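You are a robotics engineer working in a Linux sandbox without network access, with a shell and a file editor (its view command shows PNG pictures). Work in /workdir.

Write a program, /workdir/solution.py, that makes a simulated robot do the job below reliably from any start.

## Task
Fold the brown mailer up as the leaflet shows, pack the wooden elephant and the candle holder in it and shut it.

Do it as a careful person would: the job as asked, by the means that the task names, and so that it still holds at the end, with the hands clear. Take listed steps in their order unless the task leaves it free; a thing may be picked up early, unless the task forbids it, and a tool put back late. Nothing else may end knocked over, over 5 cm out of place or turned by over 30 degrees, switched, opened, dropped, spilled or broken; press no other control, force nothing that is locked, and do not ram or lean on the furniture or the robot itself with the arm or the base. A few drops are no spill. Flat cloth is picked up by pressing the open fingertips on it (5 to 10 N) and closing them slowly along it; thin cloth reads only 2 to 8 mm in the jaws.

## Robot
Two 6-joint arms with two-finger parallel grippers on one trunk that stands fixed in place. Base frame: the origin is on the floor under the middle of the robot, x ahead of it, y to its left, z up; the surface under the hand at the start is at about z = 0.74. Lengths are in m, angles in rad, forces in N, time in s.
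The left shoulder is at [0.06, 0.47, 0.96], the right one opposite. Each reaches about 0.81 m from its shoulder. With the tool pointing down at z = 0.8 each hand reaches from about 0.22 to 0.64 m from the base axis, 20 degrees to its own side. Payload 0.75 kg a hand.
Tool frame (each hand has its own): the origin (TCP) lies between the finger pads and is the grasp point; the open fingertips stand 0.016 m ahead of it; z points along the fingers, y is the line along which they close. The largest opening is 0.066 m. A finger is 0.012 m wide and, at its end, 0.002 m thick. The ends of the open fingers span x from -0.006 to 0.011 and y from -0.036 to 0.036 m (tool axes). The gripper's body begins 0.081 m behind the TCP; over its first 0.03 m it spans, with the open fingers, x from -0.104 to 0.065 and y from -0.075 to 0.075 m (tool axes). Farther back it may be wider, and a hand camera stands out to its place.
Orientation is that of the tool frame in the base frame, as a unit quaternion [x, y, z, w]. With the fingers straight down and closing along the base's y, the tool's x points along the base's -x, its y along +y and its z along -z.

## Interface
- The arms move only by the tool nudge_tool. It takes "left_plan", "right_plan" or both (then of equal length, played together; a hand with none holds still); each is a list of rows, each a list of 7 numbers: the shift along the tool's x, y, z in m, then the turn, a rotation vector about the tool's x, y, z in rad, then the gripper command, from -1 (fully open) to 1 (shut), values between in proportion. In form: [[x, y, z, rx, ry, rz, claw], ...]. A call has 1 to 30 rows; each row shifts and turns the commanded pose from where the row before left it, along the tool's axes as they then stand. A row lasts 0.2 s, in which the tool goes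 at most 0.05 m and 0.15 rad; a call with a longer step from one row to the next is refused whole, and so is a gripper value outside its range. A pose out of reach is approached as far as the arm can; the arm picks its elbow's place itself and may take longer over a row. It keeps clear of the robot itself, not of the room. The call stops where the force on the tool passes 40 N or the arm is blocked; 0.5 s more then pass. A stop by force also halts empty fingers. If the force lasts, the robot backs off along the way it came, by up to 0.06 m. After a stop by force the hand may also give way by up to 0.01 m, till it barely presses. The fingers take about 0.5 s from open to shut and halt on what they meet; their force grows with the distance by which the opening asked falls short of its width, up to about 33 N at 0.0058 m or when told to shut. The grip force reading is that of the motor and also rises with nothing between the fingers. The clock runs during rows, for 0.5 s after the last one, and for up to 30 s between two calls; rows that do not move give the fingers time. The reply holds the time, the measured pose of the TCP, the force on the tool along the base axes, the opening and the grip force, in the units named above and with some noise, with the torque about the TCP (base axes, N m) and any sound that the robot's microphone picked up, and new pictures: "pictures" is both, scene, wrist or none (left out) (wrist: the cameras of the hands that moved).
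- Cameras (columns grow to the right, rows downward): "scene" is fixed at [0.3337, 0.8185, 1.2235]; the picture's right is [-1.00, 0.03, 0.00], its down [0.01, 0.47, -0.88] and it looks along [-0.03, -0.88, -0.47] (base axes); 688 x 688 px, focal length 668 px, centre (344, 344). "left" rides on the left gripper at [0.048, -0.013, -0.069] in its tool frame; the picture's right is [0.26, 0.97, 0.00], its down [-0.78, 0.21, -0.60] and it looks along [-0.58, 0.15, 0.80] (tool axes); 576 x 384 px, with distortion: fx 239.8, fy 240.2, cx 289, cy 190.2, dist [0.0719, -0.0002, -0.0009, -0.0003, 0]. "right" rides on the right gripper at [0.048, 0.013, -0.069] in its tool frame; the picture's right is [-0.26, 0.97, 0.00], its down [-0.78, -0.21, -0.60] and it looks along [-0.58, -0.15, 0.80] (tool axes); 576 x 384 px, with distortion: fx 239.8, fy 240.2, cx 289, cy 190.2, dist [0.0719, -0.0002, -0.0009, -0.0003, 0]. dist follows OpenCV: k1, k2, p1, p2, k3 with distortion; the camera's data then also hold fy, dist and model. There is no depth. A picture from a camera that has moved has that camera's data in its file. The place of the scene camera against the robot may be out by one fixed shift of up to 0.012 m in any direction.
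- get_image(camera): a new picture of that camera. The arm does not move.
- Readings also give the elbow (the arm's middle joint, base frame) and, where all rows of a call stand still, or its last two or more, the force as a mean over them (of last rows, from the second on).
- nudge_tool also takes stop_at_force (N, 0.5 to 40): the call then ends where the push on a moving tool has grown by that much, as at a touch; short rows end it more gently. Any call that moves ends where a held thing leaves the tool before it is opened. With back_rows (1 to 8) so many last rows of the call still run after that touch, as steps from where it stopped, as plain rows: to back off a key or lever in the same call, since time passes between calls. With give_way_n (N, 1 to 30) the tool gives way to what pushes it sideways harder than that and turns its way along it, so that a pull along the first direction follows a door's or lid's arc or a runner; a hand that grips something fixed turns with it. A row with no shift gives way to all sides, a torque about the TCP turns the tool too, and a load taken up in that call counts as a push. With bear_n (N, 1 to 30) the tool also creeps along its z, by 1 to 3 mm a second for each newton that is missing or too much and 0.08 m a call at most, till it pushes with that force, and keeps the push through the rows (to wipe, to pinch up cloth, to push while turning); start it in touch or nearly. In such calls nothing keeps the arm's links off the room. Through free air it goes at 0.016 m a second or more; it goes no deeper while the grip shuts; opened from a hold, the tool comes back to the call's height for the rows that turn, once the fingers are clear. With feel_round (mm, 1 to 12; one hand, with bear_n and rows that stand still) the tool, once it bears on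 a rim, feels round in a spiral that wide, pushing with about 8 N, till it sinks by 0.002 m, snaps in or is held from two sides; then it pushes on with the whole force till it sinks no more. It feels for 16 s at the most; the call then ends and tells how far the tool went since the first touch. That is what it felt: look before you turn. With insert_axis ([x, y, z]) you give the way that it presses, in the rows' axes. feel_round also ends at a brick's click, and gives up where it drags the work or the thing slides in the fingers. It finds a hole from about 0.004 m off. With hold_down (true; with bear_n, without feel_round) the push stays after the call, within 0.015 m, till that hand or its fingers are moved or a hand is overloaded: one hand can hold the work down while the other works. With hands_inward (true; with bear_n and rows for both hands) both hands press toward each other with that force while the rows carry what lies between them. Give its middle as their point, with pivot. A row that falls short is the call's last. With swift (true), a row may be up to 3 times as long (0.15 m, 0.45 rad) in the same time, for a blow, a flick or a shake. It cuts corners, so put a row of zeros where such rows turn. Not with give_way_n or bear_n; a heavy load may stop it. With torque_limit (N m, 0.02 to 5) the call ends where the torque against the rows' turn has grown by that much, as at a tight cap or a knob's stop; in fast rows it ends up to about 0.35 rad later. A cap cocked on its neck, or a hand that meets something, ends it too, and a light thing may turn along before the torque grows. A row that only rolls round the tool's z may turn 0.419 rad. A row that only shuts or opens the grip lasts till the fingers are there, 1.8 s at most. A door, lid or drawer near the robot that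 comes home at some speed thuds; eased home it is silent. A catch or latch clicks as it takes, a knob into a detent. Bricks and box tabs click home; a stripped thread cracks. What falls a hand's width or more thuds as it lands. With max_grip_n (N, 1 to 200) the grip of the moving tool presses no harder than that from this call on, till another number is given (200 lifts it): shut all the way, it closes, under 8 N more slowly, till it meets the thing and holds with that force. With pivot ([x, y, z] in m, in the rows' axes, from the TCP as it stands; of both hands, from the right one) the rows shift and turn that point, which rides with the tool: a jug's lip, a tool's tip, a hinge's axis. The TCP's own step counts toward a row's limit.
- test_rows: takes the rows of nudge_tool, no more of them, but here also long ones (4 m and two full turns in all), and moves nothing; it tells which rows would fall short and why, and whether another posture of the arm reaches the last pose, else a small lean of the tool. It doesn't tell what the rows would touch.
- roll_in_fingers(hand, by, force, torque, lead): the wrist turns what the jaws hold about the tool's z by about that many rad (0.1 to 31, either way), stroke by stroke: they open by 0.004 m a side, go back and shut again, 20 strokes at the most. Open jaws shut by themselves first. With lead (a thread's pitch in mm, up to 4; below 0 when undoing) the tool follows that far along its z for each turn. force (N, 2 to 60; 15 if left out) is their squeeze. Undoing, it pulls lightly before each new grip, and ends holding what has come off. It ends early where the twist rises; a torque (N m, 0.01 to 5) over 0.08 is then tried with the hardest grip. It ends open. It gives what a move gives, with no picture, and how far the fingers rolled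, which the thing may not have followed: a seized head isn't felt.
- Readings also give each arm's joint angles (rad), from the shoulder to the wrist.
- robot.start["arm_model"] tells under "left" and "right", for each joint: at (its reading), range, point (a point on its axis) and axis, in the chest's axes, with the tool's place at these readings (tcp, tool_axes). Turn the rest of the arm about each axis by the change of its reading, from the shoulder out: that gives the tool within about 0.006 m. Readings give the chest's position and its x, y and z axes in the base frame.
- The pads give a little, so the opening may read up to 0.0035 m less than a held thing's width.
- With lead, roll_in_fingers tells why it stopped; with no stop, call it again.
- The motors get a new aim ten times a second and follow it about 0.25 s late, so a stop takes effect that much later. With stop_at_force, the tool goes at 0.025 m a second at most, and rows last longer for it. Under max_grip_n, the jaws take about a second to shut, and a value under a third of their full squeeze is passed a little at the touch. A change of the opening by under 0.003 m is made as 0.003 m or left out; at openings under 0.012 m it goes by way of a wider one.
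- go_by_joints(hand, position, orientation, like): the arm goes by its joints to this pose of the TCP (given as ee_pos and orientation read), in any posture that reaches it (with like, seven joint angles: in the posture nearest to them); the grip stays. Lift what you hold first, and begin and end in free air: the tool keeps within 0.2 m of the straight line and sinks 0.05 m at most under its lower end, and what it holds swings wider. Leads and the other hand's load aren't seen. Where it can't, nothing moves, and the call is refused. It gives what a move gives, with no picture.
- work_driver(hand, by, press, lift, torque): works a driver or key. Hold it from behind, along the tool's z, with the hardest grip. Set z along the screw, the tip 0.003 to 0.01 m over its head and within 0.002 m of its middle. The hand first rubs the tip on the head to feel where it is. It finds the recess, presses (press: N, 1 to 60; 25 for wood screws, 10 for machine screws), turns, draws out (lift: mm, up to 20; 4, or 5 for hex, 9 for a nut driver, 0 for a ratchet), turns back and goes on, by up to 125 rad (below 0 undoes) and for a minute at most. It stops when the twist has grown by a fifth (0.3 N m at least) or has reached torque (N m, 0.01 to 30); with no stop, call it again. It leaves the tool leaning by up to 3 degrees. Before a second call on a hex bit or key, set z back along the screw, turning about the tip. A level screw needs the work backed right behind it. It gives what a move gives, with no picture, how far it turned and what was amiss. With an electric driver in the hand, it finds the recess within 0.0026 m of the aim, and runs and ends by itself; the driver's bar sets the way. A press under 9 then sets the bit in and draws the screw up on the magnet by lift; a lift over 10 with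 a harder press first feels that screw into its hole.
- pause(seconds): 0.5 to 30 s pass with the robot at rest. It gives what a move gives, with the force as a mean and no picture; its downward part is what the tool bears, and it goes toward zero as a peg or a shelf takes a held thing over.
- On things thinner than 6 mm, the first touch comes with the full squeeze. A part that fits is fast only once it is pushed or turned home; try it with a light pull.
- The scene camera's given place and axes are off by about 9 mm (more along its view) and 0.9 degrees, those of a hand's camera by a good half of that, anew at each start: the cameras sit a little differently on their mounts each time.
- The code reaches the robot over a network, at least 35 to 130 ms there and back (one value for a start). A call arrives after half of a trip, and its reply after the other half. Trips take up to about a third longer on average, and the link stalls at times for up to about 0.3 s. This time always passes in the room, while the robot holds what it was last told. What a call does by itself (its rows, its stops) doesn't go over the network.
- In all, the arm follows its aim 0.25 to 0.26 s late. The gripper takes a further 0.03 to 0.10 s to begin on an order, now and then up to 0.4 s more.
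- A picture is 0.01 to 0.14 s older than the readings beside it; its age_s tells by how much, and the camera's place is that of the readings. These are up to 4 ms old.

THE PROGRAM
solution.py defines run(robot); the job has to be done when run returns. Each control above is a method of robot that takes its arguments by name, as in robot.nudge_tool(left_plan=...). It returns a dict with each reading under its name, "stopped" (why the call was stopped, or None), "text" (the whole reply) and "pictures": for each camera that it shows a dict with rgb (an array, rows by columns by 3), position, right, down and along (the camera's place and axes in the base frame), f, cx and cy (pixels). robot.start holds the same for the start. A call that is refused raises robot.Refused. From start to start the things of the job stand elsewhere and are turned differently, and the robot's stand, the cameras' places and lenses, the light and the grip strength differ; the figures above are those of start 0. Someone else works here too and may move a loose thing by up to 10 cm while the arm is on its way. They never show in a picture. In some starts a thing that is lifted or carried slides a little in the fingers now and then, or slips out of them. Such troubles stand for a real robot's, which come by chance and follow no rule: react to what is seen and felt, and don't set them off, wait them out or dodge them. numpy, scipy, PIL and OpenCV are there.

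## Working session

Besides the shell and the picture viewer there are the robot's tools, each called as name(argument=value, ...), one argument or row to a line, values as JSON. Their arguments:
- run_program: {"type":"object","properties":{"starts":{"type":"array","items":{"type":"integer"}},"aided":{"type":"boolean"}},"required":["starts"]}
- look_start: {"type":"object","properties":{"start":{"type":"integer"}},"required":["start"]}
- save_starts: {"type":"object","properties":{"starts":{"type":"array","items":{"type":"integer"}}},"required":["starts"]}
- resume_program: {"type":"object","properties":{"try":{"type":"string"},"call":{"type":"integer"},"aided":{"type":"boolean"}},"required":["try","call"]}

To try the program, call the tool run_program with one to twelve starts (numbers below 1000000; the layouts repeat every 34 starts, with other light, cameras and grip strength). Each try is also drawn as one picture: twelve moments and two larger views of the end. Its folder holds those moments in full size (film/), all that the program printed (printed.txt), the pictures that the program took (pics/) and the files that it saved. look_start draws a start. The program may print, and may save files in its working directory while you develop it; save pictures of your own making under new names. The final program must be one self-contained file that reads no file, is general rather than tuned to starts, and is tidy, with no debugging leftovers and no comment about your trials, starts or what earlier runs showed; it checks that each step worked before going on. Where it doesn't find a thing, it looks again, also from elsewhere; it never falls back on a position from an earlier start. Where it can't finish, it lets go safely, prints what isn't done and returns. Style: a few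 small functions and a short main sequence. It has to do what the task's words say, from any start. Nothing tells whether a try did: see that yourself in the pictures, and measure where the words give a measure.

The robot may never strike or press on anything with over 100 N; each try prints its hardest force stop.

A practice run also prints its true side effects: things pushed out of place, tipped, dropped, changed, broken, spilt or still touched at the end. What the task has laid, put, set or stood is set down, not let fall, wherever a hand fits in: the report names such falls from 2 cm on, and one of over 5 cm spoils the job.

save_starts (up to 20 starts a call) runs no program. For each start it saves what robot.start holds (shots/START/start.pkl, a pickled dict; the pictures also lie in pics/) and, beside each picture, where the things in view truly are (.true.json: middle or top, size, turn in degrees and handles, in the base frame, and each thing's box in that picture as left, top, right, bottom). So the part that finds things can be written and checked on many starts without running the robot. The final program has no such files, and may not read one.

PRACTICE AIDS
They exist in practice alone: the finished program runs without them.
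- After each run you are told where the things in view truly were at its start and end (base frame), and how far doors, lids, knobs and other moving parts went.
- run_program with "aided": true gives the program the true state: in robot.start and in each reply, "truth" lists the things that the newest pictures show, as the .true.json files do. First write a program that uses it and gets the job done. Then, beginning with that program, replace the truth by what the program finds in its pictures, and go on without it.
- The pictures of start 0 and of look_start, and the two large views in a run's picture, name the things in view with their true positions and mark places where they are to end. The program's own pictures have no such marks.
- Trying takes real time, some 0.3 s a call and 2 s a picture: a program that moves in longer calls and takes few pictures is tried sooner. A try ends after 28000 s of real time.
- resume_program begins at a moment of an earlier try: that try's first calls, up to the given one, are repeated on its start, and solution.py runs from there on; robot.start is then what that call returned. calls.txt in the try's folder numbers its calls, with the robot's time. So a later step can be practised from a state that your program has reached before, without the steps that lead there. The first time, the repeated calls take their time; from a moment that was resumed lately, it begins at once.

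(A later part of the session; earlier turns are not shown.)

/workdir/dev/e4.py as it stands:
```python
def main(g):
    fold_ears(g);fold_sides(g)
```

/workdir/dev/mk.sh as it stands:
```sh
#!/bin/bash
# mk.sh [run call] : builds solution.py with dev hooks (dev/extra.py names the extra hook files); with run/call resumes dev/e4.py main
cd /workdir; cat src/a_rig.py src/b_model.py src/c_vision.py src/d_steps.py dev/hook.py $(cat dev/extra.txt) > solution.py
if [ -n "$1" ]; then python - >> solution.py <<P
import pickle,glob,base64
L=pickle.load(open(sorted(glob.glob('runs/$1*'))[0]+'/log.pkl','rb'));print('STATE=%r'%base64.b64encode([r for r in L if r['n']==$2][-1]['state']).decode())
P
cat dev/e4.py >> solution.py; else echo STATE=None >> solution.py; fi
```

```bash
cd /workdir; sed -n 300,600p src/d_steps.py; cat dev/extra.txt; cat dev/hook.py
```

```text
    def over(a):
        return beside(g, side, 94 - 38 * sin(a), 66 + 38 * cos(a), np.interp(a, [0, 115], [70, 40]),
                      swing=np.interp(a, [40, 110], [0, 20]))

    hold_front(g, -side)
    held = g.arm[-side].way
    g.travel(side, beside(g, side, 250, 60, 57))
    g.go(-side, g.shifted(-side, held, (0, 0, 22)))
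    g.go(side, *[beside(g, side, v, w, 57) for v, w in ((245, 14), (235, 5), (215, 4), (195, 4))])
    g.go(-side, g.shifted(-side, held, (0, 0, 0)), held, step=8)
    g.go(side, *map(up, (4, 8, 12, 20, 30, 45, 60, 70, 80, 90)))
    g.go(side, *map(over, (30, 50, 70, 85, 100)), step=8)
    g.wait(4)
    g.go(side, *[beside(g, side, *at) for at in ((70, 100, 60), (120, 110, 65), (185, 80, 70), (215, 90, 70))])
    g.park(side)


def roll_side(g, side):
    """Roll the inner wall over the ears between both fingers, pinch it home and draw its tabs into their slots."""
    def jaws(outer, inner, u=7, swing=28, push=(0, 0, 0)):
        dv, dw = np.subtract(inner, outer)
        return beside(g, side, *outer, np.degrees(np.arctan2(dw, -dv)), min(OPEN, np.hypot(dv, dw)), swing, u, push)

    def on_ridge(w, force=0):
        return g.way(side, (0, 90, w), lean(-90, 68, -90), push=down(force), tip=(2, 9.5, -3))

    roll = (((97, 40), (75, 96)), ((97, 40), (60, 90)), ((97, 38), (50, 72)), ((97, 30), (43, 52)),
            ((96, 18), (44, 32)), ((96, 11), (52, 18)), ((96, 8), (60, 10)))
    hold_front(g, -side)
    g.travel(side, beside(g, side, 215, 90, 70))
    g.go(side, jaws((185, 40), (163, 96), -10, 0), jaws((160, 40), (138, 96), -10, 0))
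    g.go(side, *[jaws(*tips, np.interp(i, [3, 6], [-10, 7]), np.interp(i, [1.4, 4.2], [0, 28]))
                 for i, tips in enumerate(roll)], step=10, turn=0.06)
    g.go(side, *[jaws((96, 10), (v, 10), push=(0, (v - 60) * 0.3, 0)) for v in (68, 74, 80)], step=5)
    pinch = jaws((95, 10), (84, 10))._replace(gap=0)
    g.go(side, pinch, hold=5)
    g.go(side, pinch, hold=5, max_grip_n=7)
    g.go(side, *[g.shifted(side, pinch, (0, 0, -d), push=down(2 * d)) for d in (1, 2, 3, 4)], hold=3)
    g.go(side, pinch._replace(gap=23), hold=3, max_grip_n=200)
    g.go(side, g.shifted(side, pinch, (-35, 0, 72), 23), on_ridge(95), on_ridge(72))
    g.go(side, on_ridge(65, 5), on_ridge(65, 10), on_ridge(65, 15), on_ridge(65, 18), hold=2)
    g.go(side, on_ridge(65), on_ridge(110))
    g.park(side)


# ---------------------------------------------------------------- the things to pack

def over_spot(spot, w, heading, gap):
    """The finger tips w over a place on the table, the jaws across the heading."""
    R = lean(heading, -10)
    return Way(np.r_[spot, TABLE + w / 1000] - R @ [0.002, 0, 0.016], R, gap, np.zeros(3))


def lower(g, side, *ways):
    g.go(side, *ways)
    if np.linalg.norm(g.lag(side)) > 7:
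        raise Blocked('something is in the way')


def pick(g, thing, spot, axis):
    """Look at the thing from just above until it lies as last seen, and grip it; gives the hand, place and heading."""
    def along(near):
        return near + long * ((axis - near + 90) % 180 - 90)

    side, long = LEFT if spot[1] > 0 else RIGHT, thing.size[0] > thing.size[1]
    heading = along(-40 * side)
    g.travel(side, over_spot(spot, 90, heading, OPEN))
    for _ in range(5):
        heading = along(heading)
        g.go(side, over_spot(spot, 90, heading, OPEN), hold=2)
        seen = sight(shoot(g, side), thing)
        if seen is None:
            raise Blocked(f'the {thing.name} is gone')
        moved, (spot, axis) = np.linalg.norm(seen[0] - spot), seen
        if moved < 0.004 and (not long or abs(sin(axis - heading)) < 0.12):
            break
    lower(g, side, *[over_spot(spot, w, heading, OPEN) for w in (30, 20, 14, 9, 4)])
    g.grip(side, 0, hold=5, max_grip_n=15)
    if not thing.grip[0] < g.opening(side) < thing.grip[1]:
        raise Blocked(f'the {thing.name} is not in the fingers')
    return side, spot, heading


def set_down(g, side, spot, heading):
    g.go(side, over_spot(spot, 12, heading, 0), over_spot(spot, 4, heading, 0), step=15)
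    g.grip(side, OPEN, max_grip_n=200)
    g.go(side, over_spot(spot, 90, heading, OPEN))
    g.park(side)


def set_aside(g, thing, seen):
    """Carry the thing, just off the table, out of the way of the folding."""
    side, spot, heading = pick(g, thing, *seen)
    g.go(side, over_spot(spot, 12, heading, 0))
    set_down(g, side, np.array([0.31, 0.45 * side]), heading)


def pack(g, thing):
    """Carry the thing, low as long as may be, to its place in the mailer; take it back if that is not free."""
    def way(u, w, gap=0):
        return g.way(side, (u, side * thing.berth, w), lean(-180, -10), gap)

    centre(g, 0.385)
    side, spot, heading = pick(g, thing, *search(g, thing))
    loose = g.opening(side) + 8
    near = g.way(side, (-25, 200, 0), np.eye(3)).p[:2]
    turn = np.linspace(heading, np.degrees(g.box[2]) - 180 * side, 5)
    path = [over_spot(spot + (near - spot) * t, w, a, 0) for t, w, a in zip((0, 0.3, 0.6, 0.85, 1), (25, 25, 25, 50, 85), turn)]
    g.go(side, *path)
    if g.opening(side) < 10:
        raise Blocked(f'the {thing.name} has slipped out')
    try:
        lower(g, side, way(-10, 85), way(-5, 70), way(-3, 48))
        lower(g, side, way(0, 20), way(0, 13), way(0, 7))
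    except Blocked:
        g.go(side, way(-10, 85), *path[::-1])
        set_down(g, side, spot, heading)
        raise
    g.grip(side, loose, max_grip_n=200)
    g.go(side, way(-8, 60, loose), way(-25, 120, loose))
    g.park(side)


# ---------------------------------------------------------------- the lid

def fold_wing(g, side):
    """Push a wing in, low down where the lid does not give, and nip it against the lid."""
    def jaws(u, v, gap, push=(0, 0, 0)):
        return g.way(side, (u, v, 95), lean(-90, 78), gap, -1, push)

    def arc(a):
        u, force = 59 - 28 * sin(a) + 2.5 * cos(a), np.interp(a, [0, 20, 80, 110], [0, 4, 3, 0])
        return jaws(u, 82 + 28 * cos(a) + 2.5 * sin(a), np.interp(a, [30, 70], [0, 1]) * max(0, 72 - u),
                    (-force * cos(a), -force * sin(a), 0))

    hold_front(g, -side, 28, 20, 0.375)
    g.travel(side, jaws(78, 180, 0), -1)
    g.go(side, arc(-35), arc(0))
    g.braced(side, *map(arc, (10, 20, *range(30, 121, 15))), jaws(34, 54, 38), step=6)
    g.go(side, jaws(47, 54, 14), step=3, hold=3)
    g.wait(5)
    g.go(side, jaws(34, 56, 36), jaws(32, 90, 38), jaws(32, 160, 38))
    g.park(side)


def fold_tuck(g):
    """Pinch the tuck flap and bend it. It is left short of square, so that it will press on the front wall."""
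    def way(a, gap=0, back=0):
        Q, t = folded({BACK: 90, LID: g.fold[LID], TUCK: a})[TUCK]
        along = -np.array([cos(55), sin(55), 0])
        R = np.column_stack([np.cross(-UP, along), -UP, along])
        return g.way(LEFT, Q @ ([248.6, 45, 0] - along * back) + t, Q @ R, gap)

    hold_front(g, RIGHT, 28, 20, 0.375)
    start = g.fold[TUCK]
    g.travel(LEFT, way(start, 43, 70), -1)
    g.go(LEFT, way(start, 43, 20), way(start, 43))
    g.grip(LEFT, 0)
    g.go(LEFT, *map(way, np.linspace(start, 115, 10)[1:]))
    g.wait(2)
    g.go(LEFT, way(105), way(90), way(70), way(66, 26), way(66, 26), way(66, 26, 70))
    g.park(LEFT)


def reopen(g):
    """Swing a lid that has missed back up, from under its tuck flap."""
    def way(a, v=55, off=5):
        return g.way(LEFT, on_panel({**g.fold, LID: a}, TUCK, (260, v, off)), lean(-90, 75))

    start = g.fold[LID]
    with pinned(g, RIGHT, -20, 90, lean(-90, 55), 8, height=63):
        g.travel(LEFT, way(start, 170, 12), -1)
        g.go(LEFT, way(start, 55, 12), *map(way, np.linspace(start, -28, 9)))
        g.wait(5)
        g.go(LEFT, way(-10), way(10), way(25), way(25, 170))
        g.park(LEFT)
    look(g, {LID: 10, TUCK: 55})


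def shut(g):
    """Bring the lid down with one finger while the other holds the tuck flap in, then press it home."""
    def on_lid(lid, back, tilt, gap, force=0, shift=(0, 0, 0)):
        at = on_panel({BACK: 90, LID: lid}, LID, (234.6 - back, 15, -1.5)) + shift
        return g.way(LEFT, at, ry(-rad(tilt)) @ lean(-90, 30), gap, 1, down(force), (8.5, 0, 16))

    def astride(lid, tuck, back, ahead, force=5, spare=0, off=0):
        fold = {BACK: 90, LID: lid, TUCK: tuck}
        span = on_panel(fold, LID, (234.6 - back, 0, -1.5)) - on_panel(fold, TUCK, (234.6 + ahead, 0, -1.5))
        tilt, gap = np.degrees(np.arctan2(span[2], span[0])), np.linalg.norm(span)
        shift = span / gap * spare / 2 - ry(-rad(tilt)) @ lean(-90, 30)[:, 2] * off
        return on_lid(lid, back, tilt, min(OPEN, gap + spare), force, shift)

    if g.fold[LID] < 30:
        centre(g, 0.375)
    let_go(g)
    if g.fold[LID] > 30 and g.fold[LID] + g.fold[TUCK] < 155:
        reopen(g)
    start = g.fold[LID]
    if start < 55:
        path = [(15, 103, 32, 42), (30, 115, 42, 40), (45, 126, 44, 37), (55, 128, 44, 35, 4)]
        first = (start, 90, np.interp(start, [0, 30], [24, 42]), 42)
        g.travel(LEFT, astride(*first, 0, 16, 65), 1)
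        g.go(LEFT, astride(*first, 0, 16, 40), astride(*first, 3, 16), astride(*first, 3))
        g.go(LEFT, *[astride(*at) for at in path if at[0] > start], step=8)
        g.go(LEFT, astride(64, 127, 44, 35, 4), astride(68, 122, 44, 28, 4), astride(72, 113, 44, 22, 4), step=4)
        g.go(LEFT, on_lid(74, 44, 11, 52, 4), on_lid(76, 44, 10, OPEN, 5), step=2)
    else:
        g.travel(LEFT, on_lid(start, 44, 10, OPEN, shift=70 * UP), 1)
        g.go(LEFT, on_lid(start, 44, 10, OPEN))
    g.go(LEFT, on_lid(82, 44, 10, OPEN, 8), on_lid(90, 44, 10, OPEN, 10), step=8)
    g.wait(6)
    g.go(LEFT, on_lid(90, 44, 10, OPEN), on_lid(90, 44, 10, OPEN, shift=70 * UP))
    g.park(LEFT)
    g.wait(3)


# ---------------------------------------------------------------- the job

def ensure(g, what, done, action, expected=None):
    """Do the action, and look whether the hinges have moved as expected, until it has worked."""
    for _ in range(5):
        if done():
            return
        try:
            action()
        except Blocked as trouble:
            print(f'{what}: {trouble}')
            withdraw(g)
        look(g, expected)
    if not done():
        raise Unfinished(what)


def ensure_fold(g, what, action, least, expected):
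    hinge = next(iter(expected))
    ensure(g, what, lambda: g.fold[hinge] >= least, action, expected)


def clear_table(g):
    def aside():
        seen[:] = search(g, thing)
        return abs(seen[0][1]) > 0.39

    seen = []
    for thing in THINGS:
        ensure(g, f'set the {thing.name} aside', aside, lambda: set_aside(g, thing, seen))


def raise_front_and_back(g):
    ensure_fold(g, 'raise the back wall', lambda: raise_back(g), 35, {BACK: 47, part(LEFT, WING): 20})
    ensure_fold(g, 'crease the back wall', lambda: crease_back(g), 78,
                {BACK: 88, part(LEFT, BACK_EAR): -22, part(RIGHT, BACK_EAR): -22})
    ensure_fold(g, 'raise the front wall', lambda: raise_front(g), 42, {FRONT: 53, part(LEFT, FRONT_EAR): 25})


def fold_ears(g):
    for side in RIGHT, LEFT:
        for wall, kind in (BACK, BACK_EAR), (FRONT, FRONT_EAR):
            ear = part(side, kind)
            ensure_fold(g, f'fold the {ear} in', lambda: fold_ear(g, side, wall), 78, {ear: 92, BACK: 70})
    ensure_fold(g, 'stand the back wall upright', lambda: square_back(g), 84, {BACK: 88, part(LEFT, WING): 0})


def fold_sides(g):
    for side in NAME:
        outer, top, inner, clicks = part(side, OUTER), part(side, TOP), part(side, INNER), g.clicks
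        ensure_fold(g, f'raise the {outer}', lambda: raise_side(g, side), 35, {outer: 50, top: 55})
        ensure(g, f'latch the {inner}', lambda: g.clicks >= clicks + 2 and g.fold[outer] > 70,
               lambda: roll_side(g, side), {outer: 90, top: 87, inner: 93})
        g.locked.update({FRONT: 89.5, BACK: 89.5, outer: 89.5, top: 88, inner: 92, part(side, FRONT_EAR): 90, part(side, BACK_EAR): 90})
        g.fold.update(g.locked)


def pack_things(g):
    for thing in THINGS:
        g.shots = []
        ensure(g, f'pack the {thing.name}', lambda: is_packed(g, thing), lambda: pack(g, thing))


def close_lid(g):
    ensure_fold(g, 'fold the right wing', lambda: fold_wing(g, RIGHT), 82, {part(RIGHT, WING): 90})
    ensure_fold(g, 'fold the tuck flap', lambda: fold_tuck(g), 50, {TUCK: 62, LID: 0})
    ensure_fold(g, 'fold the left wing', lambda: fold_wing(g, LEFT), 82, {part(LEFT, WING): 90})
    ensure_fold(g, 'shut the lid', lambda: shut(g), 82, {LID: 90, TUCK: 88})


def run(robot):
    g = Rig(robot)
    try:
        for stage in survey, clear_table, raise_front_and_back, fold_ears, fold_sides, pack_things, close_lid:
            stage(g)
        print('The mailer is folded, packed and shut.')
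    except (Unfinished, Blocked) as trouble:
        withdraw(g)
        print(f'Not done: {trouble}, and all that follows it.')
dev/vislog.py

# ======== dev hooks
import pickle,sys,time,base64
np.set_printoptions(precision=4,suppress=True,linewidth=200)
OUT=open('out.txt','w');ALL=open('all.txt','w');LOG=[];DATA=[];T0=time.time()
def say(*a): _print(*a,file=OUT,flush=True);_print(*a,file=ALL,flush=True)
_print=print
def print(*a): say('>>',*a);_print(*a)
SHORT={'front wall':'F','back wall':'B','left front ear':'lfe','right front ear':'rfe','left back ear':'lbe','right back ear':'rbe','left outer wall':'lo','left wall top':'lt','left inner wall':'li','right outer wall':'ro','right wall top':'rt','right inner wall':'ri','lid':'lid','left lid wing':'lw','right lid wing':'rw','tuck flap':'tk'}
CENTRE={'front wall':(-89.5,0),'back wall':(89.6,0),'lid':(177.4,0),'tuck flap':(261.8,0)}
for s_ in NAME:
    for k_,(u_,v_) in {'outer wall':(0,123.9),'wall top':(0,157.8),'inner wall':(0,191.1),'back ear':(88.3,116),'front ear':(-88.4,116),'lid wing':(178.4,104.4)}.items(): CENTRE[part(s_,k_)]=(u_,v_*s_)
def truth(r): return {t['name'].replace('brown mailer ',''):t for t in r.get('truth',[])}
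def true_box(T,fold):
    A=[(0,0,0)] if 'brown mailer' in T else [];B=[T['brown mailer']['centre']] if A else []
    for k,c in CENTRE.items():
        ch=[k]
        while PANELS[ch[-1]].parent!='floor': ch.append(PANELS[ch[-1]].parent)
        if all(x in T for x in ch): A.append(on_panel(fold,k,(*c,0))/1000);B.append(T[k]['centre'])
    if len(A)<3: return np.array([*T['brown mailer']['centre'][:2],rad(T['brown mailer']['yaw']+90)])
    A=np.array(A)[:,:2]@[1,1j];B=np.array(B)[:,:2]@[1,1j];a=np.angle(((B-B.mean())*np.conj(A-A.mean())).sum());t=B.mean()-A.mean()*np.exp(1j*a);return np.array([t.real,t.imag,a])
def mine(g,p):
    x,y,a=g.warp;q=rz(a)[:2,:2]@(np.array(p[:2])-[.33,0])+[.33+x,y];return np.r_[q,p[2]+a] if len(p)>2 else q
_call=Rig.call
def call(g,tool,**kw):
    g.n=getattr(g,'n',0)+1;g.reply={k:v for k,v in g.reply.items() if k!='truth'}
    f=sys._getframe(1)
    while f.f_code.co_filename!=call.__code__.co_filename or f.f_code.co_name in('play','move','go','braced','jump','park','travel','grip','wait','shoot','shoot_from','<lambda>'): f=f.f_back
    tag=f'{f.f_code.co_name}:{f.f_lineno}'
    try: why=_call(g,tool,**kw)
    except g.robot.Refused as e: _print(f'#{g.n} {tag} refused',str(e)[:100],file=ALL);raise
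    r=g.reply;o=f'#{g.n} {tag}';big=0
    if tool=='get_image':
        g.seen=getattr(g,'seen',{});g.seen.update(truth(r))
    else:
        for s,a in g.arm.items():
            if a.name+'_plan' in kw:
                e=(true_pose(s,a.read_joints(r)+a.offset,a.seat)[0]-a.way.p)*1000;big=max(big,abs(e).max()*(len(kw[a.name+'_plan'])<30))
                o+=f" |{a.name[0]} e{e.round().astype(int)} F{np.round(r[a.name+'_wrist_force']).astype(int)} w{g.opening(s):.0f}"
        x=[l[:100] for l in r['text'].split('\n') if not l.startswith(('time','left_','right_','chest','left joints','right joints','stop'))]
        T=truth(r);now={SHORT[k]:round(T[k]['now']) for k in SHORT if k in T};old=getattr(g,'told',{});ch={k:v for k,v in now.items() if abs(v-old.get(k,0))>2};g.told=dict(old,**ch)
        o+=' '+why[:110]+' '.join(x)+' || '+' '.join(f'{k}={v}' for k,v in ch.items())
        say(o) if why or x or big>12 else _print(o,file=ALL,flush=True)
    LOG.append(dict(n=g.n,tag=tag,time=r.get('time'),reply={k:v for k,v in r.items() if k not in('pictures','text')}))
    return why
Rig.call=call
def keep(g,what):
    if LOG: LOG[-1]['state']=pickle.dumps({k:({s:dict(a.__dict__,way=tuple(a.way)) for s,a in v.items()} if k=='arm' else v) for k,v in g.__dict__.items() if k not in('robot','reply','shots','taken')})
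def foldline(f,old={}): return ' '.join(f'{SHORT[k]}={v:.0f}' for k,v in f.items() if abs(v-old.get(k,0))>2)
_run=run
def run(robot):
    try:
        if STATE:
            g=Rig(robot);d=pickle.loads(base64.b64decode(STATE))
            for s,a in d.pop('arm').items(): g.arm[s].__dict__.update(a,way=Way(*a['way']))
            g.__dict__.update(d);main(g)
        else: _run(robot)
    except Exception as e:
        import traceback; say(repr(e),[f.name+':'+str(f.lineno) for f in traceback.extract_tb(e.__traceback__)])
    say('real time %.0f'%(time.time()-T0),'sim',[r['time'] for r in LOG if r['time']][-1:]);pickle.dump(LOG,open('log.pkl','wb'));pickle.dump(DATA,open('data.pkl','wb'))
```

```bash
cd /workdir; cat dev/vislog.py; dev/mk.sh; python -c "import solution" && wc -l solution.py; rm -f out.txt all.txt; df -h /workdir | tail -1; du -sh runs
```

```text
_init=Shot.__init__;TAKEN=[]
def init(s,g,side):
    _init(s,g,side);lens=g.reply['pictures'][NAME.get(side,'scene')];d={k:v for k,v in s.__dict__.items() if k in('C','R','q','eye','side')};d['lens']={k:v for k,v in lens.items() if k!='rgb'};d['sum']=int(lens['rgb'][::16,::16].sum());TAKEN.append(d);s.d=d;s.g=g
Shot.__init__=init
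_survey,_look,_sight,_fit=survey,look,sight,fit_edges;Q=[]
def fit_edges(*a):
    Q.append(_fit(*a));return Q[-1]
def survey(g):
    g.seen=truth(g.reply);TAKEN.clear();Q.clear();g.warp=np.zeros(3)
    try: _survey(g)
    finally:
        T=dict(g.seen);DATA.append(dict(kind='survey',shots=list(TAKEN),T=T,n=g.n))
        if T: box0=true_box(T,g.fold);g.warp=np.r_[0,0,g.box[2]-box0[2]];g.warp[:2]=g.box[:2]-mine(g,box0)[:2]
        say('cal',np.round(Q,2),(g.box*[1000,1000,57.3]).round(1),'warp',(g.warp*[1000,1000,57.3]).round(1),*[np.degrees(g.arm[s].offset).round(1) for s in NAME]);keep(g,'cal')
def look(g,expected=None):
    g.seen={};TAKEN.clear();Q.clear();box,old=g.box,dict(g.fold)
    try: _look(g,expected)
    finally:
        T=dict(g.seen);w=expected or {};tf={**g.fold,**{k:T[k]['now'] for k in HINGES if k in T}}
        DATA.append(dict(kind='look',shots=list(TAKEN),T=T,n=g.n,watched=w,prior=(box,old),post=(g.box,dict(g.fold)),holder=g.holder))
        e=((g.box-mine(g,true_box(T,tf)))*[1000,1000,57.3]).round().astype(int) if 'brown mailer' in T else ''
        say(f'#{g.n} look','q'+','.join('%.0f'%(q*100) for q in Q),*(g.box*[1000,1000,57.3]).round().astype(int),f'E{e}' if len(e) and abs(e).max()>1 else '','tilt %d'%T['brown mailer']['tilt'] if T.get('brown mailer',{}).get('tilt',0)>1 else '',
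            *[f'{SHORT[k]}={v:.0f}'+(f'/{tf[k]:.0f}' if abs(v-tf[k])>2.5 else '') for k,v in g.fold.items() if abs(v-tf[k])>6 or k in w and(abs(v-old[k])>2 or k==next(iter(w)))]);keep(g,'look')
def sight(shot,thing,least=.5):
    r=_sight(shot,thing,least);g=shot.g;t=getattr(g,'seen',{}).get(thing.name);DATA.append(dict(kind='thing',name=thing.name,shots=[shot.d],T=dict(getattr(g,'seen',{})),n=g.n,least=least))
    e=None if r is None or not t else np.r_[(r[0]-mine(g,t['centre'][:2]))*1000,(thing is ELEPHANT)*((r[1]-t['yaw']+90)%180-90)].round()
    bad=least>.3 and (r is None or e is not None and abs(e).max()>6)
    (say if bad else lambda *a:_print(*a,file=ALL))(f'#{g.n} sight',thing.name[:6],shot.side,r and r[0].round(3),'err',e);return r
1453 solution.py
/dev/vda        252G  3.2G   79G   4% /
1.6G	runs
```

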